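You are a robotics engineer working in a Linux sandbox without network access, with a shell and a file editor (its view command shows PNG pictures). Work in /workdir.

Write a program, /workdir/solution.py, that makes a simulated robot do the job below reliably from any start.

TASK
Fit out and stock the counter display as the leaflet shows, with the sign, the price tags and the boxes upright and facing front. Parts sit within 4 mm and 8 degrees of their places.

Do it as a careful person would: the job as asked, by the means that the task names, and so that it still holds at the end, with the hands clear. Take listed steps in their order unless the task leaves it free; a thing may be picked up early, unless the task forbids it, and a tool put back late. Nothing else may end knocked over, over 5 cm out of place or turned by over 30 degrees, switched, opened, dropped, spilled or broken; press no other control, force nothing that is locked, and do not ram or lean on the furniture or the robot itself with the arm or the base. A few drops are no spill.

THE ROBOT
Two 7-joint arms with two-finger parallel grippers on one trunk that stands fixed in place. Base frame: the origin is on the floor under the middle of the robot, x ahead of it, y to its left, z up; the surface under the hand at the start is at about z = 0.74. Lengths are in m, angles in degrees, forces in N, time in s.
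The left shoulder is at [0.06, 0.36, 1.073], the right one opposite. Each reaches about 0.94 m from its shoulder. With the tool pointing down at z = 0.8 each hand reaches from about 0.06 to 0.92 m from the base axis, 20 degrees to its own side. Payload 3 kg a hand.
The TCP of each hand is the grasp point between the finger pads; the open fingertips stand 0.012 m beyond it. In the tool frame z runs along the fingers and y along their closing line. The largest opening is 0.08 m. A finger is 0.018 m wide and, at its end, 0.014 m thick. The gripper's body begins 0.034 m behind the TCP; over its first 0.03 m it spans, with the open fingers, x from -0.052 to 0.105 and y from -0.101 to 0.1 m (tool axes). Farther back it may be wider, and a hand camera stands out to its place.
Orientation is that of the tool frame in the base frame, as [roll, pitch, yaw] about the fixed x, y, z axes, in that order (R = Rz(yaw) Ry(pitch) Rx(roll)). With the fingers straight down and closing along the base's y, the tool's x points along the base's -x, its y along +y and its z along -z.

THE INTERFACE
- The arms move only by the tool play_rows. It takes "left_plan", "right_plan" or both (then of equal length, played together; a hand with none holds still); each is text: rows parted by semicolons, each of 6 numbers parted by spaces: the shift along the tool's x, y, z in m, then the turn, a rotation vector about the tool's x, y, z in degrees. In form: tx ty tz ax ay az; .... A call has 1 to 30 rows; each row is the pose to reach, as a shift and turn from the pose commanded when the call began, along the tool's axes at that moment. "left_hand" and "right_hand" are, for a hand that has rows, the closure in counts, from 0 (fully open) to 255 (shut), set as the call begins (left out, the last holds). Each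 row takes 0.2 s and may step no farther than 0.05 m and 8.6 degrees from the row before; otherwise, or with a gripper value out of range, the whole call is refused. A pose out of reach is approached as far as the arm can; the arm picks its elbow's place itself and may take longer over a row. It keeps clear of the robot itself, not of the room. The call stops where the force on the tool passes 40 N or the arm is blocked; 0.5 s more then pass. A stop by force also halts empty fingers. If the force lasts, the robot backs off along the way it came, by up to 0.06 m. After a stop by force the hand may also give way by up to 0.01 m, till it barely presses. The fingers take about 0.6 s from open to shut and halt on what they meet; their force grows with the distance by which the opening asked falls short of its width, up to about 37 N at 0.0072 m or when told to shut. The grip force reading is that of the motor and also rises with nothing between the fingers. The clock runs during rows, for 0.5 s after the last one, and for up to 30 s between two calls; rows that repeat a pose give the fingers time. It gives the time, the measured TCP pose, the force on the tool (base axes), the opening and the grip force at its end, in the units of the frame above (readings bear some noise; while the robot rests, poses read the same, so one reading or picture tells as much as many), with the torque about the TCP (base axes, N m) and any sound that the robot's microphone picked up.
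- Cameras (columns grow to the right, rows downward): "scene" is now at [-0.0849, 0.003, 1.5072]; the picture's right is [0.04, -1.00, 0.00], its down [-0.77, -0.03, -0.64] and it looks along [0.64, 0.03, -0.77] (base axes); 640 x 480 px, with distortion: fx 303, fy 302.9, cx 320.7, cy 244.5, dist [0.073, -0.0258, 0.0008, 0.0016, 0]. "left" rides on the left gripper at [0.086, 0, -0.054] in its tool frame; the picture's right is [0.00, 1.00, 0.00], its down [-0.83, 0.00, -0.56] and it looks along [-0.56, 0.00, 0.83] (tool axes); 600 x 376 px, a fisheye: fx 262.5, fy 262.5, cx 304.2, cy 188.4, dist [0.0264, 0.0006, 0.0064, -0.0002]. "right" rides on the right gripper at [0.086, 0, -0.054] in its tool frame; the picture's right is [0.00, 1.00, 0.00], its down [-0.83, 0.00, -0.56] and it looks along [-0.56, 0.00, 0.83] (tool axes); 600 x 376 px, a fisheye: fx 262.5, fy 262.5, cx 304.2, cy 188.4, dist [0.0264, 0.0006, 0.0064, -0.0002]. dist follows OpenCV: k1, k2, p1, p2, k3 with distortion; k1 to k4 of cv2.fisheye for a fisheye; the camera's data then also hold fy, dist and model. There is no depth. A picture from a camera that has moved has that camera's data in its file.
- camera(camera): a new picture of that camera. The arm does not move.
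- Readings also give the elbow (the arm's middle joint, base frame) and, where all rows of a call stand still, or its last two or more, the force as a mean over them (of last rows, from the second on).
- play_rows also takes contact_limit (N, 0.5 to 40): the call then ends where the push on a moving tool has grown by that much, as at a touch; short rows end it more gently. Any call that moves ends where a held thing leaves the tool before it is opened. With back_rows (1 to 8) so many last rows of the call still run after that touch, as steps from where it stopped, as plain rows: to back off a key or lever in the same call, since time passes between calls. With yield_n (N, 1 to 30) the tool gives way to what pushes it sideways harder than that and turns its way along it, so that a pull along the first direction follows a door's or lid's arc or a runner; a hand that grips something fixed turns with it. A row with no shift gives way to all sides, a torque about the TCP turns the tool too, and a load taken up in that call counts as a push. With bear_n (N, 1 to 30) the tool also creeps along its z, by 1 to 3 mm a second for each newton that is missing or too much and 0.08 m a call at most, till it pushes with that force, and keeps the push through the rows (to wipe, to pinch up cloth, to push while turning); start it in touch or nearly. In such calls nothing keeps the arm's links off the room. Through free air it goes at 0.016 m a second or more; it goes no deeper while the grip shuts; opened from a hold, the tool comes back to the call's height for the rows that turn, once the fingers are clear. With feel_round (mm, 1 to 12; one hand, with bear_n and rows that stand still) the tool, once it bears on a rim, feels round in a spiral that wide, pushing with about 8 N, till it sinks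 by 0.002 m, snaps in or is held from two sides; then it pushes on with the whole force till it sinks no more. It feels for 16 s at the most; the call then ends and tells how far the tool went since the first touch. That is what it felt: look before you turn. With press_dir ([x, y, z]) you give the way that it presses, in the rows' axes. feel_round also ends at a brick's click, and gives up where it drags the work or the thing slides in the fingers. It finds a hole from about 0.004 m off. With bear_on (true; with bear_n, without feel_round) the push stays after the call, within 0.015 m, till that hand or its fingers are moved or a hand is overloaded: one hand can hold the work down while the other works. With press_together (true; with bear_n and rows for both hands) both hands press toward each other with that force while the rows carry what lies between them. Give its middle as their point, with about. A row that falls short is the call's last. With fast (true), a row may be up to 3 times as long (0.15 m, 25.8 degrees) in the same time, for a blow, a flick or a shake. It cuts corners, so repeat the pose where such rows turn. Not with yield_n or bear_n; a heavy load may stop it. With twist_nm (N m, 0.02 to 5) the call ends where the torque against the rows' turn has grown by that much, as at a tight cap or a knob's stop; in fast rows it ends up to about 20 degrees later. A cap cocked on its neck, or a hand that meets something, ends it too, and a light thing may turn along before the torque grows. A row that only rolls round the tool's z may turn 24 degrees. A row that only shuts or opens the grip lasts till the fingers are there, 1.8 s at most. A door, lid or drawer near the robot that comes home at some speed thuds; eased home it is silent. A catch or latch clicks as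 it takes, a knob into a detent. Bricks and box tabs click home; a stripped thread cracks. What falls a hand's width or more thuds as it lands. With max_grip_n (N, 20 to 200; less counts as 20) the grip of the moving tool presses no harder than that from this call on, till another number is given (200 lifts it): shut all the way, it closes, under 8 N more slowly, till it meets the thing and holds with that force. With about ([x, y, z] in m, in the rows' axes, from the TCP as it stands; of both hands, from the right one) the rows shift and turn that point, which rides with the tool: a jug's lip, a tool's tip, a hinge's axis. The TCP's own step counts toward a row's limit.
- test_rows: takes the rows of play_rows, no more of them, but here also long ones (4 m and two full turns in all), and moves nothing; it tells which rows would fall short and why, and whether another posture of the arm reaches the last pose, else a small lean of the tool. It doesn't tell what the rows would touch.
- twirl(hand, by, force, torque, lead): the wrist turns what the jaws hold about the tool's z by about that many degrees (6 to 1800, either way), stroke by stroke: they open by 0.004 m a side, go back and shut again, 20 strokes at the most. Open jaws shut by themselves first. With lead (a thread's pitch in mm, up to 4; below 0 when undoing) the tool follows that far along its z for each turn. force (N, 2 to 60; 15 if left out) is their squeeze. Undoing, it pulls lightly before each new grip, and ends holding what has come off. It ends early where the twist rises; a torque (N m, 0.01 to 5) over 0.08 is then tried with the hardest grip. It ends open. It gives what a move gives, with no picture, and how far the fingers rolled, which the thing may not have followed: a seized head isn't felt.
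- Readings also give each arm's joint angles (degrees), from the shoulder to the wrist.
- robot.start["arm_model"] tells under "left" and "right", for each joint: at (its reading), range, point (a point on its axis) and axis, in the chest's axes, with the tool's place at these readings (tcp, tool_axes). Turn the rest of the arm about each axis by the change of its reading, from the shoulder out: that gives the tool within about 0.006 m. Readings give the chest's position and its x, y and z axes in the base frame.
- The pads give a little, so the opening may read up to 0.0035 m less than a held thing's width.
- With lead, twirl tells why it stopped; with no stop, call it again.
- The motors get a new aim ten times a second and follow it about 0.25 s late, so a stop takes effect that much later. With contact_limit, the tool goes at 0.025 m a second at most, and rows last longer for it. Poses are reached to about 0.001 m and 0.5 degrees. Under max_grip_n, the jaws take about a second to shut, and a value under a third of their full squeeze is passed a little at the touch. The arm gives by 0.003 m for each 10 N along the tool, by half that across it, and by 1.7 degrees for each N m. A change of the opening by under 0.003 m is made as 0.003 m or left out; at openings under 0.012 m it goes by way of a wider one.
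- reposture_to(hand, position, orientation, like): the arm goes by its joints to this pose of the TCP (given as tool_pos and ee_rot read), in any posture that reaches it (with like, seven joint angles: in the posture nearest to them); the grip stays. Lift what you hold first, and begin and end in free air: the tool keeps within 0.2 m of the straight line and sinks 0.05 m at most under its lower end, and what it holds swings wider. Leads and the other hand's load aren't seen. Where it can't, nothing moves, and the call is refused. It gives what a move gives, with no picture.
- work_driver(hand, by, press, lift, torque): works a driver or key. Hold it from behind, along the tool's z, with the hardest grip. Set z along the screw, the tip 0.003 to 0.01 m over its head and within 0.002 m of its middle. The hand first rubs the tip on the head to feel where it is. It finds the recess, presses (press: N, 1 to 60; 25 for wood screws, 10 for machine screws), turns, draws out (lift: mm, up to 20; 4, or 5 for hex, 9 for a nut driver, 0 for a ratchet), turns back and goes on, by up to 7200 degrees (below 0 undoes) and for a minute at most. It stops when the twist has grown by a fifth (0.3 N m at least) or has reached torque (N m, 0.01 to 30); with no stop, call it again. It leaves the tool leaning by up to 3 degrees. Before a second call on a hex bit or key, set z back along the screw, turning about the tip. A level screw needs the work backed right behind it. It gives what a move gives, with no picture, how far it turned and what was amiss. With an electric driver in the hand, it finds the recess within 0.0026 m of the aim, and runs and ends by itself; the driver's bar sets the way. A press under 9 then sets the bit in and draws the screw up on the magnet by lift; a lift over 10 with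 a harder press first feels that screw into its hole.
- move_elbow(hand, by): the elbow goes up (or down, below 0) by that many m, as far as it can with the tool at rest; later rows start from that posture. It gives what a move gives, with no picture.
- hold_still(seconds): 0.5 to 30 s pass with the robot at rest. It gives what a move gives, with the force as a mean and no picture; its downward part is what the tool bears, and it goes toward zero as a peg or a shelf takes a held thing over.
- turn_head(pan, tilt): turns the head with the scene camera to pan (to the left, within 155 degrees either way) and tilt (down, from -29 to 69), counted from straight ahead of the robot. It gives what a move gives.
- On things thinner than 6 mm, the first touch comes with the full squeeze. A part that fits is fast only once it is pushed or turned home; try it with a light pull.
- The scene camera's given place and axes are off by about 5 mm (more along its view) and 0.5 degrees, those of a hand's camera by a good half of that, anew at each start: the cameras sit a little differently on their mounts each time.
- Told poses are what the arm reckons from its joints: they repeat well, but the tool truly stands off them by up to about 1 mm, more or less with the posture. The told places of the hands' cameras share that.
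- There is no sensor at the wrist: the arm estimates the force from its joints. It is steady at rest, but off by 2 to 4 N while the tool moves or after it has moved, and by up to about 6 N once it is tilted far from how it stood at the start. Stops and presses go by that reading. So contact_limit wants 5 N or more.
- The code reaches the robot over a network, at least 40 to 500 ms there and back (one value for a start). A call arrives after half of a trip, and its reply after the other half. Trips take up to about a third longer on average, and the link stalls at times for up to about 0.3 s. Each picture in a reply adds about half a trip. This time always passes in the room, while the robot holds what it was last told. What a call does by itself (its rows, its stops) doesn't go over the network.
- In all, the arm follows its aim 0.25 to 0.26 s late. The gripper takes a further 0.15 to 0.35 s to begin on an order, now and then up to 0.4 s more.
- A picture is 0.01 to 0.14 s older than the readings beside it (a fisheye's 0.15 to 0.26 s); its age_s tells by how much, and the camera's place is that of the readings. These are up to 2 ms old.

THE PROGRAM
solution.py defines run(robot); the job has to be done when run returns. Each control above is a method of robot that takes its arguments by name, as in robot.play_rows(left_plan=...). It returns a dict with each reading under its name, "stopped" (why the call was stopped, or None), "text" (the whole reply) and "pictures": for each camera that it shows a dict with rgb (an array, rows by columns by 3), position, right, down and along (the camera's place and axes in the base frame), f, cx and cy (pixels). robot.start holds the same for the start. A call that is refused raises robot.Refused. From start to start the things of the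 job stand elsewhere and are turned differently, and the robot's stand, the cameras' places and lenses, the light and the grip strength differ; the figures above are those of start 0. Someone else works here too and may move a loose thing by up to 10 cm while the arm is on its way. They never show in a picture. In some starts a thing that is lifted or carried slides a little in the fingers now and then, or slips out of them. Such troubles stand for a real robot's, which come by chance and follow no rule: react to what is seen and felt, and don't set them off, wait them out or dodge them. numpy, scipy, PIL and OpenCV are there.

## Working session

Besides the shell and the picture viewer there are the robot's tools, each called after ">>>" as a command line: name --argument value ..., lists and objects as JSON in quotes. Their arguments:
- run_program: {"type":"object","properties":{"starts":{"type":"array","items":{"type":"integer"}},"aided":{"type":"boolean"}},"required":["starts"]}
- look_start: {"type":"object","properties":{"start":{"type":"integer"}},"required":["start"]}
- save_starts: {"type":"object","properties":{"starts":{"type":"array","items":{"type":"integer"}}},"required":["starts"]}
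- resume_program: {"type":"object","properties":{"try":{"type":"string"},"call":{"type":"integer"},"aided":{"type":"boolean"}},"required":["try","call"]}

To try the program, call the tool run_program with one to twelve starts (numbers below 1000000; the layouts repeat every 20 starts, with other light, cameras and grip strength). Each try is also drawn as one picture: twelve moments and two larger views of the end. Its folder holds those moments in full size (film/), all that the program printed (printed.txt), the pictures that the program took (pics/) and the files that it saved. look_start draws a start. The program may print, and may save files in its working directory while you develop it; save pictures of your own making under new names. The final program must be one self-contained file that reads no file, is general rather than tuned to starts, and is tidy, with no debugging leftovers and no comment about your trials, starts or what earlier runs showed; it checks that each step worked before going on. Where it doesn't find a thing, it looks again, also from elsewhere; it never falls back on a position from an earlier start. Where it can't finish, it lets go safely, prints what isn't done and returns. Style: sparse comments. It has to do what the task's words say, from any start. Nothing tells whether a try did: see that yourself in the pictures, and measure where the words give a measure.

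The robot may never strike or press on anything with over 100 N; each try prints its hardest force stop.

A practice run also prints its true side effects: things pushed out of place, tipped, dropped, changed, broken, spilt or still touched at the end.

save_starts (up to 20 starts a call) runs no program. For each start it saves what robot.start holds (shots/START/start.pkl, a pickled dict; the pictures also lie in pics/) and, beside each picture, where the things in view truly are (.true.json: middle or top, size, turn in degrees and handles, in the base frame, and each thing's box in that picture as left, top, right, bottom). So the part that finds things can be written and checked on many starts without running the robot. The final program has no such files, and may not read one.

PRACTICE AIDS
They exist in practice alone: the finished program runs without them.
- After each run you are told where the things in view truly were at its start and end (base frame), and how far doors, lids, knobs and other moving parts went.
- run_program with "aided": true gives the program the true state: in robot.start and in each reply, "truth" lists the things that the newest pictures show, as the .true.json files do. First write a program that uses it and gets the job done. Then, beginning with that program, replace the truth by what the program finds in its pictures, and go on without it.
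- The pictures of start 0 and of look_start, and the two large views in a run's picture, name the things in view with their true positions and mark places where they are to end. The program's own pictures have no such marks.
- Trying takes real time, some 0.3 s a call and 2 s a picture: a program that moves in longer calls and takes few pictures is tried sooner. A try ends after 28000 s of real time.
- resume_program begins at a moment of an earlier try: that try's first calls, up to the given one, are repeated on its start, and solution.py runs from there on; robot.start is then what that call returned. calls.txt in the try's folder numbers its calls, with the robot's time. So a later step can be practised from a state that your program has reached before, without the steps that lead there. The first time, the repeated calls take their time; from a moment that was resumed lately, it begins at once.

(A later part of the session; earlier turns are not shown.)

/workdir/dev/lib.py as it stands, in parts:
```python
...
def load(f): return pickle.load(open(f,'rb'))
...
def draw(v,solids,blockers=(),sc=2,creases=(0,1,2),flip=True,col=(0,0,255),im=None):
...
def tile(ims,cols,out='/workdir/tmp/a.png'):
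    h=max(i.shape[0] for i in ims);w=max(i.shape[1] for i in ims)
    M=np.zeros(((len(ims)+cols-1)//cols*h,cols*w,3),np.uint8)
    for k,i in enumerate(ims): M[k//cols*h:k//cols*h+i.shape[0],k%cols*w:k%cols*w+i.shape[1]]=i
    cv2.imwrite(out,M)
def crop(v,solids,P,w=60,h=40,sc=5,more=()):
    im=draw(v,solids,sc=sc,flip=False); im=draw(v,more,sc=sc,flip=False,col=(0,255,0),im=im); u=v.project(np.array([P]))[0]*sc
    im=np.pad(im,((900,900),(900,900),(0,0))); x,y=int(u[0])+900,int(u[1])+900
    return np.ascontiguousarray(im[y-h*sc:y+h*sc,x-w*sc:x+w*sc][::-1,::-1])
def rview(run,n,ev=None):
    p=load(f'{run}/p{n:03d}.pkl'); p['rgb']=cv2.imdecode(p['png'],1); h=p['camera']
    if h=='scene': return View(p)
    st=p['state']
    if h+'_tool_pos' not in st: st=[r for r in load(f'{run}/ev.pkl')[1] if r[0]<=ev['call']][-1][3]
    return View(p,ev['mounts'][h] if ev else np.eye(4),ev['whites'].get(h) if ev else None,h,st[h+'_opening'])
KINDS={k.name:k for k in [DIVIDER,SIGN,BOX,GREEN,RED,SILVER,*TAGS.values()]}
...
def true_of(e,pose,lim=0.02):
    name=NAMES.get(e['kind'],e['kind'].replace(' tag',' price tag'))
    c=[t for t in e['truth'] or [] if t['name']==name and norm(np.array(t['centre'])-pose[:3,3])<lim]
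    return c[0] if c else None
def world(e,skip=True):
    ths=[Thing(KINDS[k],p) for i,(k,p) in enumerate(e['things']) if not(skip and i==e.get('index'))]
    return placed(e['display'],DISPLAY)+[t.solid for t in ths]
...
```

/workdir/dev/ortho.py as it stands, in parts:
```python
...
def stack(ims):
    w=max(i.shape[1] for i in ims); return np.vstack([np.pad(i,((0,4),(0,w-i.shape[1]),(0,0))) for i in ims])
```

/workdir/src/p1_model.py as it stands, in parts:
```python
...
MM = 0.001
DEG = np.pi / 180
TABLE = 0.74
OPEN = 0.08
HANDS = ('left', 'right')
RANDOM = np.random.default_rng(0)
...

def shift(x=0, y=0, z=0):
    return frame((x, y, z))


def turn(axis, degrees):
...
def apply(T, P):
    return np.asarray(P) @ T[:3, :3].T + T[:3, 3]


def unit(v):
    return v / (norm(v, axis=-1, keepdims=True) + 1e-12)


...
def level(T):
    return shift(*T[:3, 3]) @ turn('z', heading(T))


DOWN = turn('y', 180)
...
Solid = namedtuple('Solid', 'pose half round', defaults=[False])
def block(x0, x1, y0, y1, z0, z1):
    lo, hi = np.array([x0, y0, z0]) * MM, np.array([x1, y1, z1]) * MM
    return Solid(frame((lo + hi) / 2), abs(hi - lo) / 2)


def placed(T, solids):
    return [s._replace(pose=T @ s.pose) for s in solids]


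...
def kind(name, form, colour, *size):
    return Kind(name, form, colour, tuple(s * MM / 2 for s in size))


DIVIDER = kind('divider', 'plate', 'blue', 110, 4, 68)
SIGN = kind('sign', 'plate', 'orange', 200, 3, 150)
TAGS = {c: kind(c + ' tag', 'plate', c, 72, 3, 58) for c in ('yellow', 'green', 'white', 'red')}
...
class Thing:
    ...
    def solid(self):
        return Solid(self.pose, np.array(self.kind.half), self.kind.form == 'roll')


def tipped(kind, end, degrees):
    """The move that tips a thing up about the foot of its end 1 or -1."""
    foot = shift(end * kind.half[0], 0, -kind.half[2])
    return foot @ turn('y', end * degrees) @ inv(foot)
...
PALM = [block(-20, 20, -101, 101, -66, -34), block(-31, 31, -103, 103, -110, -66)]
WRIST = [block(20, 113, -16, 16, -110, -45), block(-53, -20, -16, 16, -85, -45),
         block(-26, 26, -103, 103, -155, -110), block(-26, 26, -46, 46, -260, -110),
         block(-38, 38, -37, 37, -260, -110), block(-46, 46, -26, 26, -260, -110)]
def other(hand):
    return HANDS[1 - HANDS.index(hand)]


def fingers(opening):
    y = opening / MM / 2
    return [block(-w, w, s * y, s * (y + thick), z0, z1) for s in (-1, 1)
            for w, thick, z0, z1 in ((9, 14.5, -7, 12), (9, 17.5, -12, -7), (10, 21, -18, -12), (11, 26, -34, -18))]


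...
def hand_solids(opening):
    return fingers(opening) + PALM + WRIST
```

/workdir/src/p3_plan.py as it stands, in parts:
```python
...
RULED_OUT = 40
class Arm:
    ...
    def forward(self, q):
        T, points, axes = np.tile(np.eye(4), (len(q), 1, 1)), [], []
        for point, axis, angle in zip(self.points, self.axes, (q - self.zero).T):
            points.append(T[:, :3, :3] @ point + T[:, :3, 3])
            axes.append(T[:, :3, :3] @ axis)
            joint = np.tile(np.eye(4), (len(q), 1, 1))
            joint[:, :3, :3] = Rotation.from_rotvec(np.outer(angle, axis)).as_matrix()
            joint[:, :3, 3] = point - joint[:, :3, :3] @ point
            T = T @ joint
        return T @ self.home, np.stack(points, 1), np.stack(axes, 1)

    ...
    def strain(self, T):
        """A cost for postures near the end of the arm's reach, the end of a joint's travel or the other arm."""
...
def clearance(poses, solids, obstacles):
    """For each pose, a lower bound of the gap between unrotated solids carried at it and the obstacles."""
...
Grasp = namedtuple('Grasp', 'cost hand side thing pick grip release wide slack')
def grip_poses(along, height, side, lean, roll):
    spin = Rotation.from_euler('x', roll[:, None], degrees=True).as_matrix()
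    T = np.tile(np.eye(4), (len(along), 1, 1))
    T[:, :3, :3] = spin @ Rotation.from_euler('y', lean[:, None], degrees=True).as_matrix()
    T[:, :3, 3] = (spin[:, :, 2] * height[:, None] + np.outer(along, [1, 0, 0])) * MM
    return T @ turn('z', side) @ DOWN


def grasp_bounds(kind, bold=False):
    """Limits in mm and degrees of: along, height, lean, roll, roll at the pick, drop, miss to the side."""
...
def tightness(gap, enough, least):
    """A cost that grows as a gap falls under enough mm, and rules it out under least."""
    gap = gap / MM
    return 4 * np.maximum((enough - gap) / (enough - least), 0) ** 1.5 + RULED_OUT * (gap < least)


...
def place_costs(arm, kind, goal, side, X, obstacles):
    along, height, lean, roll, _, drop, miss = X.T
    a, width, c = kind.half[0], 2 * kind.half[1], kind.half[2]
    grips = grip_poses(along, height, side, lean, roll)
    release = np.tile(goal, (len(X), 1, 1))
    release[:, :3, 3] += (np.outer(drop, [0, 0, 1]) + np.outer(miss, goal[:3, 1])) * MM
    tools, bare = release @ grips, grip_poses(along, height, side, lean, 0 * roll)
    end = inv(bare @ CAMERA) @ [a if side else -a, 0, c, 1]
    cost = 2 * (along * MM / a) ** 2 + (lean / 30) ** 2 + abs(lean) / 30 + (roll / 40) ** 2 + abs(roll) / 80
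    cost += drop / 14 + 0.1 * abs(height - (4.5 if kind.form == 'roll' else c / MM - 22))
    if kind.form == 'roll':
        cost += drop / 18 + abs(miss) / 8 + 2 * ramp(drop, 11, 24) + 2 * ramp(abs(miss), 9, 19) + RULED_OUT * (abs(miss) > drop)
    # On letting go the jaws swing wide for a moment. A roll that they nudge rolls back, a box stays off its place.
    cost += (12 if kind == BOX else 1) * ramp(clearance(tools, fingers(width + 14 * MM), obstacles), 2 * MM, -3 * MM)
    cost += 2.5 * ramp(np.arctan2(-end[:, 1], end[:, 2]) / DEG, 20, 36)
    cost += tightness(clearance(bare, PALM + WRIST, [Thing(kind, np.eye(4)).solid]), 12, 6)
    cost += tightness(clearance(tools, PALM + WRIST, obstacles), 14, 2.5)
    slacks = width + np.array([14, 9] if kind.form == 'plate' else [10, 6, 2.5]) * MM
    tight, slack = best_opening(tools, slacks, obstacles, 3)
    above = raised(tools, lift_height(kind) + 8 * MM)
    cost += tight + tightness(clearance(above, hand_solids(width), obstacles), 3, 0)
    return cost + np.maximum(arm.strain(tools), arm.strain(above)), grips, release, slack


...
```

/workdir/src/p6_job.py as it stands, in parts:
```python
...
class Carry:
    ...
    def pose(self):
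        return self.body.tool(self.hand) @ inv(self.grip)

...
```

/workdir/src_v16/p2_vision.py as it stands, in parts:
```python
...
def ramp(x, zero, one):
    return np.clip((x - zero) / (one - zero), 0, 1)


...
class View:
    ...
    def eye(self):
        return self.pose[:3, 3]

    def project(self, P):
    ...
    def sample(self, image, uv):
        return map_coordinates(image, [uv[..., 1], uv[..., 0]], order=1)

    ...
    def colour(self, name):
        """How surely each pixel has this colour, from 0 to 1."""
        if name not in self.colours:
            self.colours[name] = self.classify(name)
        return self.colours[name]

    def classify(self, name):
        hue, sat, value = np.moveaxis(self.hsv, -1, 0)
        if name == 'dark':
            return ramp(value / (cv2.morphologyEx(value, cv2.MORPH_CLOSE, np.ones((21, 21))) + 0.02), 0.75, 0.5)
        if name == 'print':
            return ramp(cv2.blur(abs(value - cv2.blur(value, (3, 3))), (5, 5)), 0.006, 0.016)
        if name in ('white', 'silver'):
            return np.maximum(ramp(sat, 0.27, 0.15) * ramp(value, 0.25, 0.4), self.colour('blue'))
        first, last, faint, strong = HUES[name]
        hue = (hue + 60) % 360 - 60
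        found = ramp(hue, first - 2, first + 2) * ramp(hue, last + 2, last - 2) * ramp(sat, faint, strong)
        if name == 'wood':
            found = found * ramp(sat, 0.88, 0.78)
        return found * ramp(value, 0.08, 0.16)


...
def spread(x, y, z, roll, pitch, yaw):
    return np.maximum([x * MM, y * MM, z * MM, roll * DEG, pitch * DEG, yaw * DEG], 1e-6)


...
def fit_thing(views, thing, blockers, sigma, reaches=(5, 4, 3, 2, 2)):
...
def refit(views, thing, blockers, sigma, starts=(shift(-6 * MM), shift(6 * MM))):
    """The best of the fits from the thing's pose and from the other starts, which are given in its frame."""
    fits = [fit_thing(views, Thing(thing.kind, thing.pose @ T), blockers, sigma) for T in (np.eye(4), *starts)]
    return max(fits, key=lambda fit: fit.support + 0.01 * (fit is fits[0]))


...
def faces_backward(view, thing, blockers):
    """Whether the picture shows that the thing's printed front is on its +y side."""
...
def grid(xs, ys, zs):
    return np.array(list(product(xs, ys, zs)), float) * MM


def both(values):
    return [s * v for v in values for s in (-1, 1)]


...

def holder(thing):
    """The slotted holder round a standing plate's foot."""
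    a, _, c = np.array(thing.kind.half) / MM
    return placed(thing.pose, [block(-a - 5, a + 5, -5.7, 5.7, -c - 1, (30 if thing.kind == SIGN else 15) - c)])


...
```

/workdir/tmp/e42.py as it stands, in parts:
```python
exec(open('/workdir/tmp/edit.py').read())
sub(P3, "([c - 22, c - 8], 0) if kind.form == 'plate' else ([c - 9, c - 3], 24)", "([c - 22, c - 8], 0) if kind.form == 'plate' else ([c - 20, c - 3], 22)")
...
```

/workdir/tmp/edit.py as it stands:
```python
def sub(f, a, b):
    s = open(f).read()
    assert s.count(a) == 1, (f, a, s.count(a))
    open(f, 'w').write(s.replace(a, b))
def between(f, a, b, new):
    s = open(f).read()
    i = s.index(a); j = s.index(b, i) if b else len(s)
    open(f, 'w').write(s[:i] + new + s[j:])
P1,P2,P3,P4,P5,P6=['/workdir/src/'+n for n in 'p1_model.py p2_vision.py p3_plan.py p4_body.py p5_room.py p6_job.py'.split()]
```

```bash
cd /workdir && cat > tmp/e43.py <<'EOF'
exec(open('/workdir/tmp/edit.py').read())
sub(P3, "cost += drop / 14 + 0.1", "cost += drop / 30 + 0.1")
sub(P3, "cost += drop / 18 + abs(miss)", "cost += drop / 11 + abs(miss)")
EOF
python3 tmp/e43.py; cat > tmp/loose.py <<'EOF'
def spot_fallen(views, kind, near, ceiling):
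    """Likely poses of a plate that fell from the pose near, came to rest under ceiling and may lie at any tilt."""
    a, _, c = np.array(kind.half) / MM
    rim = np.r_[grid(np.linspace(2 - a, a - 2, 5), [0], both([c - 2])), grid(both([a - 2]), [0], (-c / 2, 0, c / 2))]
    parts = rim, rim * [1 + 9 / a, 1, 1 + 9 / c], grid(np.linspace(-a, a, 5) / 2, [0], (-0.75 * c,)), grid(np.linspace(-a, a, 5) / 2, [0], (0, 0.2 * c))

    def poses(X):
        T = np.tile(np.eye(4), (len(X), 1, 1))
        T[:, :3, :3] = Rotation.from_euler('yxz', X[:, 3:], degrees=True).as_matrix()
        T[:, :3, 3] = X[:, :3] * MM + np.outer(abs(T[:, 2, :3]) @ kind.half + TABLE - near[2, 3], [0, 0, 1])
        return level(near) @ T

    def score(view, T):
        own, text = masks[view]
        uv = [view.project(P @ T[:, :3, :3].transpose(0, 2, 1) + T[:, None, :3, 3]) for P in parts]
        edge, around, foot, middle = (view.sample(own, p).mean(1) for p in uv)
        printed = view.sample(text, uv[3]).mean(1)
        front = (((view.eye - T[:, :3, 3]) * T[:, :3, 1]).sum(1) < 0) & (kind != DIVIDER)
        return (0.1 + edge) * (1.1 - around) * (0.1 + foot) * (0.1 + np.where(front, printed, middle * (1 - printed)))

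    masks = {}
    for view in views:
        own = view.colour(kind.colour); value = view.hsv[..., 2]
        grey = ramp(view.hsv[..., 1], 0.27, 0.15) * ramp(value, 0.25, 0.4)
        if kind.colour == 'white':
            own = grey * (0.6 + 0.4 * ramp(value / np.median(value[grey * view.usable > 0.9]), 1.03, 1.12))
        own = cv2.dilate(own, np.ones((2, 2)))
        text = cv2.blur(view.colour('dark') * (ramp(view.hsv[..., 1], 0.35, 0.2) if kind != SIGN else 1), (9, 9)) * 4
        masks[view] = [np.where(view.usable, m.clip(0, 1), 0.3) for m in (own, text)]
    low, high = np.array([[-400, -400, 0, -25, -130, -70], [400, 400, (ceiling - TABLE) / MM, 25, 130, 70]])
    X = RANDOM.uniform(low, high, (40000, 6))
    X[:, [0, 1, 3, 5]] = RANDOM.normal(size=(len(X), 4)) * [30, 45, 5, 12]
    for size in (1, 0.7, 0.5, 0.3, 0.2):
        value = np.prod([score(view, poses(X)) for view in views], 0)
        order = np.argsort(-value)
        _, first = np.unique(np.round(X[order][:, [0, 1, 4]] / [25, 25, 25]), axis=0, return_index=True)
        best = X[order[np.sort(first)[:int(100 * size)]]]
        X = np.r_[best, (np.repeat(best, 80, 0) + RANDOM.normal(size=(80 * len(best), 6)) * size * [6, 6, 5, 4, 10, 5]).clip(low, high)]
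    return poses(best[:6]), value[order[np.sort(first)[:6]]] ** (1 / len(views))
EOF
cat > tmp/t46.py <<'EOF'
exec(open('/workdir/dev/lib.py').read()); exec(open('/workdir/tmp/loose.py').read())
ims=[]
for run in sorted(glob.glob('runs/025_*')):
    E,R=load(run+'/ev.pkl'); F=[e for e in E if e['what']=='fallen']; rack=[]
    S=[e for e in E if e['what']=='survey'][0]; rack=[s for k,p in S['things'] if KINDS[k].form=='plate' for s in holder(Thing(KINDS[k],p))]
    for i in range(0,len(F),3):
        e=F[i+2]; k=KINDS[e['kind']]; vs=[rview(run,x['pic'],x) for x in F[i:i+3]]; t=true_of(e,e['pose'],0.1)
        t0=time.time(); T,sc=spot_fallen(vs,k,e['pose'],TABLE+0.03); t1=time.time()
        bl=world(e,False)+rack
        fits=[fit_thing(vs,Thing(k,p),bl,spread(5,5,5,8,5,5),(7,5,4,3,2,2)) for p in T]
        j=max(range(len(fits)),key=lambda j:fits[j].support*sc[j]**0.5); f=fits[j]
        th=np.arctan2(f.pose[2,1],f.pose[2,2])/DEG
        print(run[-2:],'%-10s'%k.name,'j%d sc%.2f sup%.2f n%d'%(j,sc[j],f.support,f.count),'th%.0f tilt%.0f'%(th,np.arccos(f.pose[2,2])/DEG),t and ('true',t['tilt'],((t['centre']-f.pose[:3,3])/MM).round(1)),'%.1fs'%(t1-t0))
        ims.append(crop(vs[0],[Thing(k,f.pose).solid],e['pose'][:3,3]-[0,0,0.02],w=90,h=85,sc=1))
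tile(ims,7)
EOF
timeout 570 python3 tmp/t46.py
```

```text
t1 divider    j2 sc0.43 sup0.68 n171 th0 tilt7 ('true', 9, array([ -0.1, -15.4,  -1.9])) 1.4s
t1 divider    j0 sc0.60 sup0.96 n249 th0 tilt8 ('true', 9, array([-0.4, -0.3, -1. ])) 1.3s
t1 yellow tag j0 sc0.92 sup0.95 n172 th-57 tilt57 ('true', 59, array([ 0.6, -0.3, -2. ])) 1.4s
t1 green tag  j0 sc0.77 sup0.84 n154 th-53 tilt53 ('true', 54, array([-0.1, -0.1, -2.3])) 1.4s
t1 white tag  j0 sc0.60 sup0.60 n144 th90 tilt90 None 1.4s
t1 red tag    j1 sc0.37 sup0.85 n154 th-0 tilt13 ('true', 13, array([-0.3,  2. , -3.2])) 1.4s
10 divider    j0 sc1.45 sup0.91 n285 th-115 tilt115 ('true', 115, array([ 0.4,  0.2, -1.9])) 1.4s
10 divider    j0 sc1.44 sup0.93 n299 th-69 tilt69 ('true', 110, array([-0.6,  1.5,  2.1])) 1.3s
10 yellow tag j2 sc0.36 sup0.82 n149 th17 tilt17 ('true', 16, array([-0.2,  0.3, -1.6])) 1.4s
10 green tag  j0 sc0.83 sup0.73 n186 th-110 tilt110 ('true', 110, array([-0.3,  0.5, -1.6])) 1.4s
10 white tag  j0 sc0.95 sup0.76 n217 th91 tilt91 ('true', 90, array([-0.4,  0.4, -1.8])) 1.3s
10 red tag    j1 sc0.54 sup0.45 n59 th10 tilt10 ('true', 16, array([ 0.9, -3.8, 15.1])) 1.4s
14 divider    j0 sc1.44 sup1.00 n332 th-92 tilt92 ('true', 92, array([ 0.6, -1.3, -2.3])) 1.4s
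14 divider    j0 sc1.16 sup0.98 n260 th110 tilt110 ('true', 110, array([ 0.2, -1.2, -1.8])) 1.4s
14 yellow tag j0 sc0.86 sup0.97 n220 th-90 tilt90 ('true', 90, array([ 0. , -1.3, -1.6])) 1.4s
14 green tag  j0 sc1.03 sup0.88 n205 th103 tilt103 ('true', 102, array([-0.9, -0. , -0.7])) 1.4s
14 white tag  j1 sc0.78 sup0.78 n211 th-56 tilt56 ('true', 54, array([-0.2, -1.2, -3.1])) 1.4s
14 red tag    j0 sc1.46 sup0.91 n211 th103 tilt103 ('true', 103, array([-0.2, -0.1, -1. ])) 1.3s
18 divider    j0 sc0.78 sup0.66 n270 th-3 tilt4 ('true', 9, array([  0.8,  -1.3, -12.1])) 1.3s
18 divider    j0 sc1.33 sup0.93 n177 th47 tilt47 ('true', 47, array([-1. , -0.7,  0.1])) 1.3s
18 yellow tag j0 sc0.80 sup0.82 n187 th-59 tilt59 ('true', 59, array([ 0.5, -0.1, -1.2])) 1.4s
18 green tag  j0 sc0.87 sup0.98 n260 th-71 tilt71 ('true', 72, array([ 0.3, -0.9, -0.9])) 1.4s
18 white tag  j0 sc0.80 sup0.85 n238 th-56 tilt56 ('true', 54, array([ 0.5, -0.1, -0.5])) 1.4s
t3 divider    j0 sc1.38 sup0.99 n275 th62 tilt62 ('true', 62, array([-0.1, -0.6, -0.6])) 1.3s
t3 divider    j1 sc0.78 sup0.94 n323 th-15 tilt15 ('true', 15, array([-0.2, -1.3,  1.2])) 1.3s
t3 yellow tag j0 sc0.84 sup0.96 n242 th-91 tilt91 ('true', 90, array([ 0.6, -0.4, -2.4])) 1.3s
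t3 green tag  j0 sc0.70 sup0.88 n227 th-109 tilt109 ('true', 110, array([-0.1, -0.4, -2. ])) 1.3s
t3 white tag  j0 sc0.75 sup0.85 n207 th124 tilt124 ('true', 54, array([-0.3, -0.9, -1.6])) 1.4s
t7 divider    j0 sc1.45 sup0.99 n258 th-118 tilt118 ('true', 62, array([ 0. , -0.1, -0.5])) 1.3s
t7 divider    j0 sc0.53 sup0.54 n245 th-5 tilt5 ('true', 0, array([  1.3,   1.1, -23.6])) 1.3s
t7 yellow tag j1 sc0.02 sup0.33 n79 th-52 tilt52 None 1.3s
t7 green tag  j0 sc0.31 sup0.79 n140 th-1 tilt8 ('true', 11, array([ 0.7, -0.5, -2.7])) 1.3s
t7 white tag  j1 sc0.66 sup0.42 n103 th97 tilt97 None 1.4s
```

```bash
cd /workdir && cat > tmp/t47.py <<'EOF'
exec(open('/workdir/dev/lib.py').read())
ims=[]
for run,ks in (('runs/025_start14',(7,16)),('runs/025_start10',(9,12))):
    E,R=load(run+'/ev.pkl'); F=[e for e in E if e['what']=='fallen']
    S=[e for e in E if e['what']=='survey'][0]; P=[Thing(KINDS[k],p) for k,p in S['things'] if KINDS[k].form=='plate']
    sg=[t for t in P if t.kind==SIGN][0]
    print([(t.kind.name,(apply(inv(sg.pose),t.pose[:3,3])/MM).round()) for t in P])
    board=placed(sg.pose,[block(-240,240,-85,25,-85,-75)])
    for k in ks:
        e=F[k]; v=rview(run,e['pic'],e); ims.append(draw(v,board+[s for t in P for s in holder(t)],sc=1))
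tile(ims,2)
EOF
python3 tmp/t47.py
```

```text
[('sign', array([0., 0., 0.])), ('divider', array([175.,   0., -41.])), ('divider', array([-175.,   -1.,  -41.])), ('yellow tag', array([165., -57., -46.])), ('green tag', array([-54., -58., -46.])), ('white tag', array([ 55., -58., -46.])), ('red tag', array([-165.,  -58.,  -46.]))]
[('sign', array([ 0., -0., -0.])), ('divider', array([-175.,   -1.,  -41.])), ('divider', array([175.,   0., -41.])), ('yellow tag', array([165., -58., -46.])), ('green tag', array([-55., -58., -46.])), ('white tag', array([ 55., -58., -46.])), ('red tag', array([-165.,  -58.,  -46.]))]
```

View /workdir/tmp/a.png

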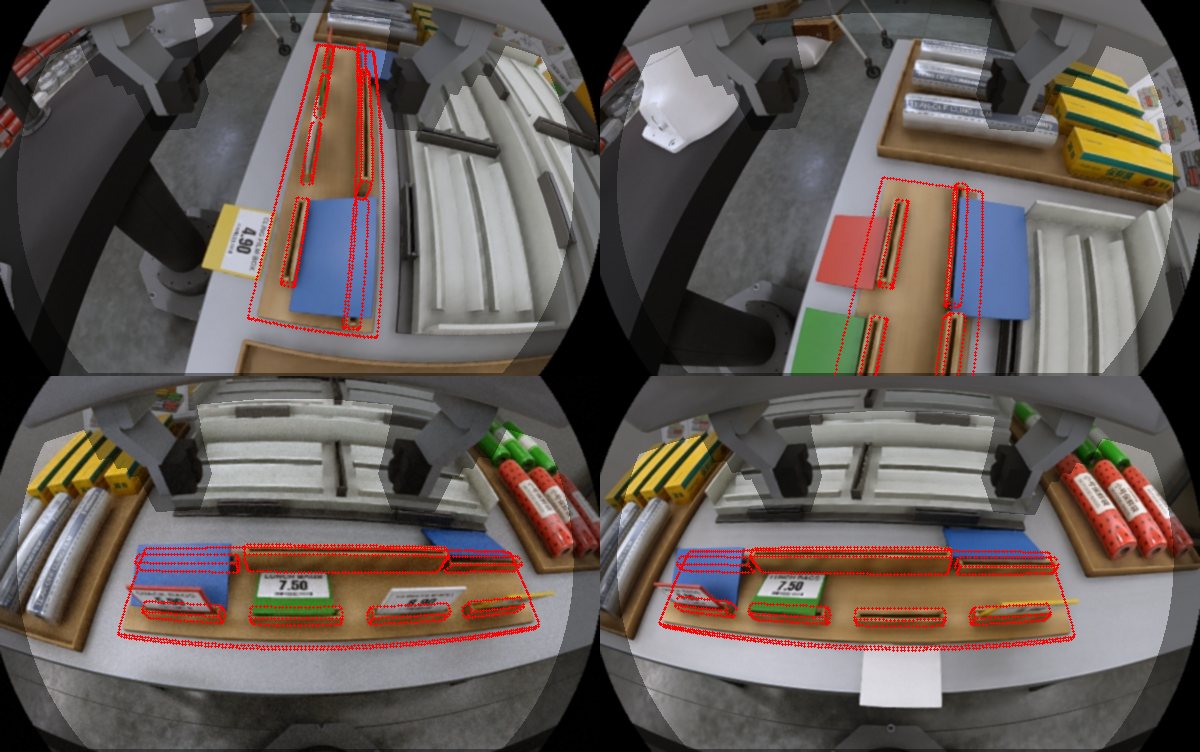

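```bash
cd /workdir && cat > tmp/e44.py <<'EOF'
exec(open('/workdir/tmp/edit.py').read())
# model
sub(P1, '''        return Solid(self.pose, np.array(self.kind.half), self.kind.form == 'roll')
''', '''        return Solid(self.pose, np.array(self.kind.half), self.kind.form == 'roll')

    @property
    def toppled(self):
        return self.kind.form == 'plate' and self.pose[2, 2] < np.cos(30 * DEG)
''')
sub(P1, '''def shift(x=0''', '''def frames(p, R):
    T = np.tile(np.eye(4), (len(R), 1, 1))
    T[:, :3, :3], T[:, :3, 3] = R, p
    return T


def turns(axes, degrees):
    return Rotation.from_euler(axes, np.reshape(degrees, (-1, len(axes))), degrees=True).as_matrix()


def shift(x=0''')
sub(P3, '''    spin = Rotation.from_euler('x', roll[:, None], degrees=True).as_matrix()
    T = np.tile(np.eye(4), (len(along), 1, 1))
    T[:, :3, :3] = spin @ Rotation.from_euler('y', lean[:, None], degrees=True).as_matrix()
    T[:, :3, 3] = (spin[:, :, 2] * height[:, None] + np.outer(along, [1, 0, 0])) * MM
    return T @ turn('z', side) @ DOWN
''', '''    spin = turns('x', roll)
    centres = (spin[:, :, 2] * height[:, None] + np.outer(along, [1, 0, 0])) * MM
    return frames(centres, spin @ turns('y', lean)) @ turn('z', side) @ DOWN
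''')
sub(P3, '''            joint = np.tile(np.eye(4), (len(q), 1, 1))
            joint[:, :3, :3] = Rotation.from_rotvec(np.outer(angle, axis)).as_matrix()
            joint[:, :3, 3] = point - joint[:, :3, :3] @ point
            T = T @ joint
''', '''            R = Rotation.from_rotvec(np.outer(angle, axis)).as_matrix()
            T = T @ frames(point - R @ point, R)
''')
# vision
sub(P2, '''def holder(thing):''', '''def spot_fallen(views, kind, origin, ceiling):
    """Likely poses, at any tilt, of a plate that fell from origin and whose lowest point lies under ceiling."""
    a, _, c = np.array(kind.half) / MM
    rim = np.r_[grid(np.linspace(2 - a, a - 2, 5), [0], both([c - 2])), grid(both([a - 2]), [0], (-c / 2, 0, c / 2))]
    row = np.linspace(-a, a, 5) / 2
    parts = rim, rim * [1 + 9 / a, 1, 1 + 9 / c], grid(row, [0], [-0.75 * c]), grid(row, [0], (0, 0.2 * c))

    def poses(X):
        R = turns('yxz', X[:, 3:])
        return level(origin) @ frames(X[:, :3] * MM + np.outer(abs(R[:, 2]) @ kind.half + TABLE - origin[2, 3], [0, 0, 1]), R)

    def score(view, T):
        own, text = (np.where(view.usable, view.colour(name), 0.3) for name in ({'white': 'card'}.get(kind.colour, kind.colour), 'text'))
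        uv = [view.project(P @ T[:, :3, :3].transpose(0, 2, 1) + T[:, None, :3, 3]) for P in parts]
        edge, around, foot, middle = (view.sample(cv2.dilate(own, np.ones((2, 2))), p).mean(1) for p in uv)
        printed = view.sample(text, uv[3]).mean(1)
        front = (((view.eye - T[:, :3, 3]) * T[:, :3, 1]).sum(1) < 0) & (kind in TAGS.values())
        return (0.1 + edge) * (1.1 - around) * (0.1 + foot) * (0.1 + np.where(front, printed, middle * (1 - printed)))

    low, high = np.array([[-400, -400, 0, -25, -130, -70], [400, 400, (ceiling - TABLE) / MM, 25, 130, 70]])
    X = RANDOM.uniform(low, high, (60000, 6))
    X[:, [0, 1, 3, 5]] = RANDOM.normal(size=(len(X), 4)) * [35, 50, 5, 15]
    for size in (1, 0.7, 0.5, 0.3, 0.2):
        X = X[np.argsort(-np.prod([score(view, poses(X)) for view in views], 0))]
        distinct = np.unique(np.round(X[:, [0, 1, 4]] / 25), axis=0, return_index=True)[1]
        best = X[np.sort(distinct)[:int(100 * size)]]
        X = np.repeat(best, 80, 0)
        X = np.r_[best, (X + RANDOM.normal(size=X.shape) * size * [6, 6, 5, 4, 10, 5]).clip(low, high)]
    return poses(best[:4])


def holder(thing):''')
sub(P2, '''        if name in ('white', 'silver'):
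''', '''        if name == 'text':
            return np.minimum(4 * cv2.blur(self.colour('dark') * ramp(sat, 0.35, 0.2), (9, 9)), 1)
        if name == 'card':
            grey = self.colour('white') * (1 - self.colour('blue'))
            return grey * (0.6 + 0.4 * ramp(value / np.average(value, weights=grey ** 4 + 1e-6), 1.05, 1.14))
        if name in ('white', 'silver'):
''')
# planner
open(P3,'a').write('''

# ---------------------------------------------------------------- passing a toppled plate from hand to hand

# pick and hold: the first hand's pose in the plate's frame, closing and once it has closed; wide: its opening
# for that; meeting: the plate's pose when the second hand takes it by grasp.
Handover = namedtuple('Handover', 'pick hold wide meeting grasp')


def loose_picks(thing, obstacles, count=20000):
    """Yields ways to take a plate up by its faces or by opposite edges, as (cost, pick, hold, wide)."""
    half = np.array(thing.kind.half)
    for axis in np.flatnonzero(2 * half < OPEN - 6 * MM):
        across, wide = np.eye(3)[axis], min(2 * half[axis] + (26 if axis == 1 else 12) * MM, OPEN)
        y = np.outer(RANDOM.choice((-1, 1), count), across)
        z = unit(np.cross(y, RANDOM.normal(size=y.shape)))
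        bite, skew = RANDOM.uniform(1.5, 14, count), RANDOM.uniform(-25, 25, count) * (axis == 1)
        touch = RANDOM.uniform(-1, 1, y.shape) * np.maximum(half - 7 * MM, 0) * (1 - across)
        holds = frames(touch + z * (bite[:, None] - 12) * MM, np.stack([np.cross(y, z), y, z], 2))
        picks = holds @ frames((0, 0, 0), turns('x', skew))
        steep = np.flatnonzero((thing.pose @ picks)[:, 2, 2] < -0.6)
        tools = thing.pose @ picks[steep]
        cost = 3 * ramp(bite[steep], 10, 1.5) + abs(skew[steep]) / 10 + 4 * (1 + tools[:, 2, 2])
        cost += tightness(clearance(tools, fingers(wide), obstacles + [thing.solid]), 2, -1)
        cost += tightness(clearance(tools, PALM + WRIST, obstacles + [thing.solid]), 10, 3)
        for k in np.argsort(cost)[:20]:
            yield cost[k], picks[steep[k]], holds[steep[k]], wide


def meeting_place(arms, hold, grasp):
    """The pose in the air at which both hands hold a plate with most ease, with its cost."""
    poses = frames((0.45, 0, 1.08), Rotation.random(20000, RANDOM).as_matrix())
    tools = {other(grasp.hand): poses @ hold, grasp.hand: poses @ grasp.grip}
    left, right = (tools[hand][:, :3, 2] for hand in HANDS)
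    order = np.argsort(np.maximum(left[:, 2], right[:, 2]) + 0.5 * unit(left - right)[:, 1])[:200]
    cost = sum(arms[hand].strain(tools[hand][order]) for hand in HANDS) + np.linspace(0, 3, len(order))
    return cost.min(), poses[order[cost.argmin()]]


def choose_handover(arms, thing, goals, obstacles):
    """The best way to get a toppled plate to one of the goals, preferably the first, or None."""
    kind, options = thing.kind, []
    picks = [pick for pick in loose_picks(thing, obstacles) if pick[0] < RULED_OUT]
    wide = 2 * kind.half[1] + 26 * MM
    for hand, side, (rank, goal) in product(HANDS, (0, 180), enumerate(goals)):
        X = RANDOM.uniform(*grasp_bounds(kind).T, (300, 7))
        costs, grips, _, slacks = place_costs(arms[hand], kind, goal, side, X, obstacles)
        for cost, pick, hold, opening in picks:
            total = costs + tightness(clearance(grips, hand_solids(wide), placed(hold, hand_solids(opening))), 18, 8)
            k = total.argmin()
            total = total[k] + cost + arms[other(hand)].strain(thing.pose @ pick[None])[0] + 2 * (rank > 0)
            options.append(Handover(pick, hold, opening, None, Grasp(total, hand, side, thing, grips[k], grips[k], goal, wide, slacks[k])))
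    for option in sorted(options, key=lambda option: option.grasp.cost)[:12]:
        cost, meeting = meeting_place(arms, option.hold, option.grasp)
        if option.grasp.cost + cost < RULED_OUT:
            return option._replace(meeting=meeting)
    return None
''')
EOF
python3 tmp/e44.py; cat > tmp/t48.py <<'EOF'
exec(open('/workdir/dev/lib.py').read())
out=[]
for run in sorted(glob.glob('runs/025_*')):
    E,R=load(run+'/ev.pkl'); F=[e for e in E if e['what']=='fallen']
    S=[e for e in E if e['what']=='survey'][0]; P=[Thing(KINDS[k],p) for k,p in S['things'] if KINDS[k].form=='plate']
    rack=[s for t in P for s in holder(t)+placed(t.pose@shift(z=-t.kind.half[2]),[block(-t.kind.half[0]/MM-19,t.kind.half[0]/MM+19,-25,25,-10,0)])]
    for i in range(0,len(F),3):
        e=F[i+2]; k=KINDS[e['kind']]; vs=[rview(run,x['pic'],x) for x in F[i:i+3]]; t=true_of(e,e['pose'],0.1)
        t0=time.time(); T=spot_fallen(vs,k,e['pose'],TABLE+0.03)
        bl=world(e,False)+rack
        fits=[refit(vs,Thing(k,p),bl,spread(5,5,5,8,5,5),[shift(z=-8*MM),shift(z=-18*MM)]) for p in T]; t1=time.time()
        j=max(range(len(fits)),key=lambda j:fits[j].support-0.03*j); f=fits[j]; T=f.pose
        back=k in TAGS.values() and any(faces_backward(v,Thing(k,T),bl) for v in vs)
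        if back: T=T@turn('x',180)
        th=np.arctan2(T[2,1],T[2,2])/DEG
        print(run[-2:],'%-10s'%k.name,'j%d sup%.2f e%.2f n%d'%(j,f.support,f.ends,f.count),'th%.0f tilt%.0f'%(th,np.arccos(T[2,2])/DEG),'B'*back,t and ('true',t['tilt'],((t['centre']-T[:3,3])/MM).round(1)),'%.1fs'%(t1-t0))
        if t: out.append((run,e,T,bl))
pickle.dump([(r,e,T,[tuple(s) for s in bl]) for r,e,T,bl in out],open('tmp/fallen.pkl','wb'))
EOF
timeout 570 python3 tmp/t48.py
```

```text
t1 divider    j0 sup0.98 e0.98 n267 th-0 tilt8  ('true', 9, array([ 0.8, -1. , -0.2])) 2.6s
t1 divider    j0 sup0.73 e0.35 n279 th-6 tilt7  ('true', 9, array([  1.4,   1.4, -16.1])) 2.7s
t1 yellow tag j0 sup0.95 e0.93 n172 th-57 tilt57  ('true', 59, array([ 0.6, -0.3, -2.1])) 2.4s
t1 green tag  j0 sup0.82 e0.81 n152 th-53 tilt53  ('true', 54, array([-0.2, -0.1, -2.4])) 2.4s
t1 white tag  j1 sup0.60 e0.08 n147 th90 tilt90  None 2.4s
t1 red tag    j0 sup0.91 e0.69 n167 th-0 tilt12  ('true', 13, array([-0.3,  0.4, -3. ])) 2.4s
10 divider    j0 sup0.91 e0.98 n285 th65 tilt65  ('true', 115, array([ 0.4,  0.2, -1.9])) 2.5s
10 divider    j0 sup0.94 e0.86 n300 th111 tilt111  ('true', 110, array([-0.6,  1.5,  2.2])) 2.6s
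10 yellow tag j0 sup0.42 e0.27 n111 th26 tilt26  ('true', 16, array([-4.9,  1.9, -0.5])) 2.5s
10 green tag  j1 sup0.77 e0.95 n197 th-110 tilt110  ('true', 110, array([-0.4,  0.5, -1.6])) 2.5s
10 white tag  j0 sup0.86 e0.95 n153 th92 tilt92  ('true', 90, array([-0.1,  0.3, -2.6])) 2.4s
10 red tag    j0 sup0.49 e0.52 n54 th5 tilt6  ('true', 16, array([ 1.4,  1.9, 30.8])) 2.4s
14 divider    j0 sup1.00 e1.00 n332 th88 tilt88  ('true', 92, array([ 0.6, -1.4, -2.4])) 2.7s
14 divider    j0 sup0.97 e0.95 n259 th-70 tilt70  ('true', 110, array([ 0.2, -1.2, -1.8])) 2.7s
14 yellow tag j0 sup0.98 e0.96 n204 th-89 tilt89  ('true', 90, array([ 0.1, -1.3, -1.8])) 2.6s
14 green tag  j0 sup0.88 e0.83 n206 th103 tilt103  ('true', 102, array([-0.9, -0. , -0.7])) 2.5s
14 white tag  j1 sup0.64 e0.49 n93 th97 tilt97  ('true', 54, array([73.7, 42.7, 27.1])) 2.5s
14 red tag    j0 sup0.91 e0.82 n211 th103 tilt103  ('true', 103, array([-0.2, -0.1, -1. ])) 2.5s
18 divider    j0 sup0.96 e0.97 n299 th0 tilt9  ('true', 9, array([-0.3, -0.9,  1.4])) 2.7s
18 divider    j0 sup0.93 e0.98 n177 th47 tilt47  ('true', 47, array([-1. , -0.7,  0.1])) 2.6s
18 yellow tag j0 sup0.82 e0.92 n186 th-59 tilt59  ('true', 59, array([ 0.5, -0.1, -1.2])) 2.5s
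18 green tag  j0 sup0.98 e0.97 n260 th-71 tilt71  ('true', 72, array([ 0.3, -0.8, -0.9])) 2.5s
18 white tag  j0 sup0.85 e0.91 n239 th-57 tilt57  ('true', 54, array([ 0.5, -0.2, -0.5])) 2.6s
t3 divider    j0 sup0.99 e0.99 n275 th-118 tilt118  ('true', 62, array([-0.1, -0.6, -0.7])) 2.7s
t3 divider    j0 sup0.94 e0.84 n322 th-15 tilt15  ('true', 15, array([-0.2, -1.3,  1.2])) 2.7s
t3 yellow tag j0 sup0.96 e0.92 n241 th-90 tilt90  ('true', 90, array([ 0.6, -0.4, -2.4])) 2.6s
t3 green tag  j0 sup0.88 e0.92 n226 th-109 tilt109  ('true', 110, array([-0.1, -0.4, -2. ])) 2.6s
t3 white tag  j0 sup0.86 e0.99 n208 th-56 tilt56 B ('true', 54, array([-0.4, -1. , -1.8])) 2.6s
t7 divider    j0 sup0.99 e0.99 n258 th-118 tilt118  ('true', 62, array([ 0. , -0.1, -0.5])) 2.7s
t7 divider    j0 sup0.96 e0.94 n219 th0 tilt1  ('true', 0, array([ 0.6,  1. , -1.2])) 2.8s
t7 yellow tag j1 sup0.55 e0.03 n49 th51 tilt51 B None 2.6s
t7 green tag  j1 sup0.85 e0.29 n138 th-1 tilt9  ('true', 11, array([ 0.7, -0.1, -1.1])) 2.6s
t7 white tag  j0 sup0.43 e0.04 n104 th100 tilt100  None 2.6s
```

```bash
cd /workdir && cat > tmp/t49.py <<'EOF'
exec(open('/workdir/dev/lib.py').read())
ims=[]
for run in ('runs/025_start14','runs/025_start10','runs/025_start3'):
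    E,R=load(run+'/ev.pkl'); F=[e for e in E if e['what']=='fallen' and e['kind']=='white tag']
    for e in F[:2]:
        v=rview(run,e['pic'],e); P=e['pose'][:3,3]-[0,0,0.02]
        ims.append(crop(v,[],P,w=100,h=90,sc=1))
        for n in('card','text'):
            w=v.rgb; v.rgb=np.dstack([v.colour(n)]*3)*1.3; ims.append(crop(v,[],P,w=100,h=90,sc=1)); v.rgb=w
tile(ims,6)
EOF
python3 tmp/t49.py
```

```text
(no output)
```

View /workdir/tmp/a.png

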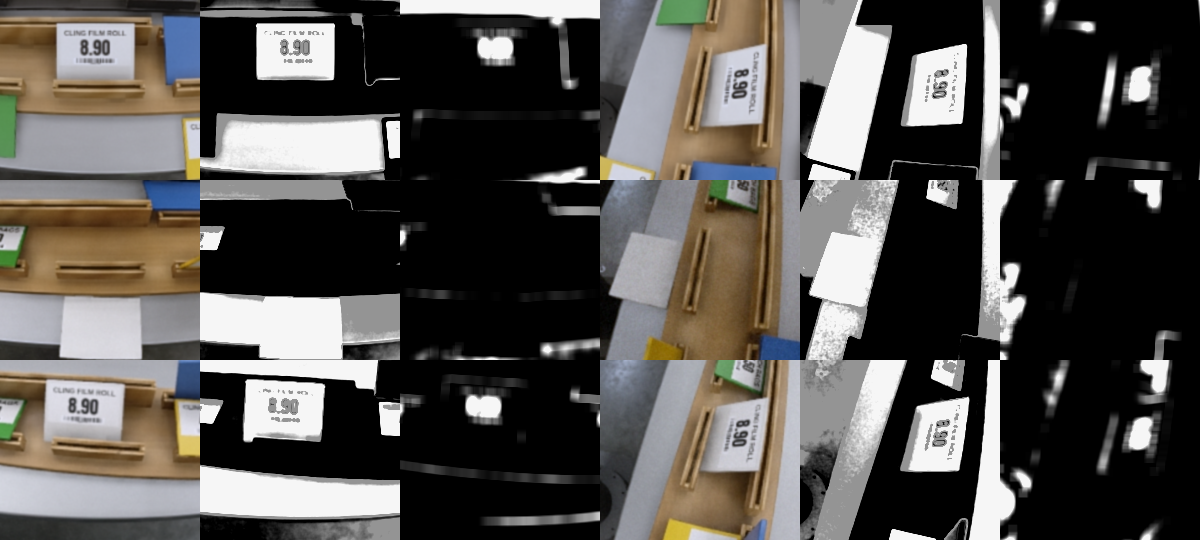

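```bash
cd /workdir && cat > tmp/e45.py <<'EOF'
exec(open('/workdir/tmp/edit.py').read())
between(P2, "        if name == 'card':", "        if name in ('white', 'silver'):", "")
between(P2, "    rim = np.r_[grid(np.linspace(2 - a", "    def poses(X):", '''    row, column = np.linspace(-0.8, 0.8, 5) * a, np.linspace(-0.6, 0.6, 3) * c
    parts = (np.r_[grid(row, [0], both([c - 2])), grid(both([a - 2]), [0], column)], grid(row, [0], [-0.75 * c]),
             grid(row / 3, [0], [0.15 * c]), grid(row, [0], both([c + 6])), grid(both([a + 6]), [0], column))

''')
between(P2, "        own, text = (np.where", "    low, high = np.array([[-400", '''        own = np.where(view.usable, cv2.dilate(view.colour(kind.colour), np.ones((2, 2))), 0.3)
        uv = [view.project(P @ T[:, :3, :3].transpose(0, 2, 1) + T[:, None, :3, 3]) for P in parts]
        rim, foot, middle, over, beside = (view.sample(own, p).mean(1) for p in uv)
        text = view.sample(view.colour('text'), uv[2]).mean(1)
        front = (((view.eye - T[:, :3, 3]) * T[:, :3, 1]).sum(1) < 0) & (kind in TAGS.values())
        return (np.prod(0.1 + np.array([rim, foot, np.where(front, text, middle * (1 - text))]), 0)
                * np.sqrt((1.1 - over) * (1.1 - beside)))

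''')
sub(P2, "return poses(best[:4])", "return poses(best[:8])")
EOF
python3 tmp/e45.py; sed -i 's/fits\[j\].support-0.03\*j/fits[j].support+0.3*fits[j].ends-0.01*j/' tmp/t48.py; timeout 570 python3 tmp/t48.py
```

```text
t1 divider    j0 sup0.98 e0.98 n269 th-0 tilt8  ('true', 9, array([ 0.8, -1. , -0.3])) 3.4s
t1 divider    j0 sup0.96 e1.00 n244 th0 tilt8  ('true', 9, array([-0.4, -0.3, -0.9])) 3.3s
t1 yellow tag j0 sup0.95 e0.93 n172 th-57 tilt57  ('true', 59, array([ 0.6, -0.3, -2. ])) 3.0s
t1 green tag  j0 sup0.85 e0.87 n155 th-53 tilt53  ('true', 54, array([-0.1, -0.1, -2.3])) 3.0s
t1 white tag  j0 sup0.14 e0.02 n39 th84 tilt84  None 3.0s
t1 red tag    j0 sup0.91 e0.69 n167 th-0 tilt12  ('true', 13, array([-0.3,  0.4, -3.1])) 3.0s
10 divider    j0 sup0.91 e0.98 n285 th-115 tilt115  ('true', 115, array([ 0.4,  0.2, -2. ])) 3.2s
10 divider    j0 sup0.94 e0.86 n299 th111 tilt111  ('true', 110, array([-0.6,  1.5,  2.1])) 3.3s
10 yellow tag j7 sup0.84 e0.96 n149 th17 tilt17  ('true', 16, array([-0.6,  0.4, -0.3])) 3.2s
10 green tag  j2 sup0.81 e0.96 n205 th-109 tilt109  ('true', 110, array([-0.5,  0.5, -1.6])) 3.1s
10 white tag  j6 sup0.85 e0.93 n150 th91 tilt91  ('true', 90, array([-0.1,  0.2, -2.4])) 3.1s
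10 red tag    j3 sup0.57 e0.57 n64 th8 tilt9  ('true', 16, array([-2.2,  1.9, 30.4])) 3.0s
14 divider    j0 sup1.00 e1.00 n332 th88 tilt88  ('true', 92, array([ 0.6, -1.4, -2.3])) 3.2s
14 divider    j0 sup0.98 e0.96 n259 th-70 tilt70  ('true', 110, array([ 0.2, -1.2, -1.8])) 3.3s
14 yellow tag j0 sup0.98 e0.96 n205 th-89 tilt89  ('true', 90, array([ 0.1, -1.3, -1.8])) 3.0s
14 green tag  j0 sup0.88 e0.83 n206 th103 tilt103  ('true', 102, array([-0.9, -0. , -0.7])) 3.0s
14 white tag  j0 sup0.82 e0.92 n234 th-57 tilt57  ('true', 54, array([-0.3, -1.2, -3.6])) 3.3s
14 red tag    j0 sup0.91 e0.82 n211 th103 tilt103  ('true', 103, array([-0.2, -0.1, -1. ])) 3.0s
18 divider    j0 sup0.96 e0.97 n299 th0 tilt9  ('true', 9, array([-0.3, -0.9,  1.5])) 3.4s
18 divider    j0 sup0.93 e0.98 n177 th47 tilt47  ('true', 47, array([-1. , -0.7,  0.1])) 3.1s
18 yellow tag j0 sup0.82 e0.93 n186 th-59 tilt59  ('true', 59, array([ 0.5, -0.1, -1.2])) 3.1s
18 green tag  j0 sup0.98 e0.97 n260 th-71 tilt71  ('true', 72, array([ 0.3, -0.8, -0.9])) 3.1s
18 white tag  j0 sup0.85 e0.91 n238 th-56 tilt56  ('true', 54, array([ 0.5, -0.1, -0.5])) 3.1s
t3 divider    j0 sup0.99 e0.99 n275 th62 tilt62  ('true', 62, array([-0.1, -0.6, -0.6])) 3.2s
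t3 divider    j6 sup0.98 e0.94 n339 th-15 tilt15  ('true', 15, array([-0. , -1.1,  0.8])) 3.3s
t3 yellow tag j0 sup0.96 e0.92 n242 th-91 tilt91  ('true', 90, array([ 0.6, -0.4, -2.4])) 3.1s
t3 green tag  j0 sup0.88 e0.93 n227 th-109 tilt109  ('true', 110, array([-0.1, -0.4, -2. ])) 3.0s
t3 white tag  j0 sup0.85 e0.99 n207 th-56 tilt56  ('true', 54, array([-0.4, -1. , -1.7])) 3.1s
t7 divider    j0 sup0.99 e0.99 n258 th-118 tilt118  ('true', 62, array([ 0. , -0.1, -0.5])) 3.2s
t7 divider    j0 sup0.96 e0.94 n219 th0 tilt1  ('true', 0, array([ 0.6,  1. , -1.2])) 3.4s
t7 yellow tag j0 sup0.54 e0.03 n49 th-100 tilt100  None 2.8s
t7 green tag  j1 sup0.85 e0.37 n144 th-1 tilt11  ('true', 11, array([ 0.8, -0.4, -1.1])) 3.0s
t7 white tag  j3 sup0.22 e0.11 n58 th-113 tilt113 B None 3.3s
```

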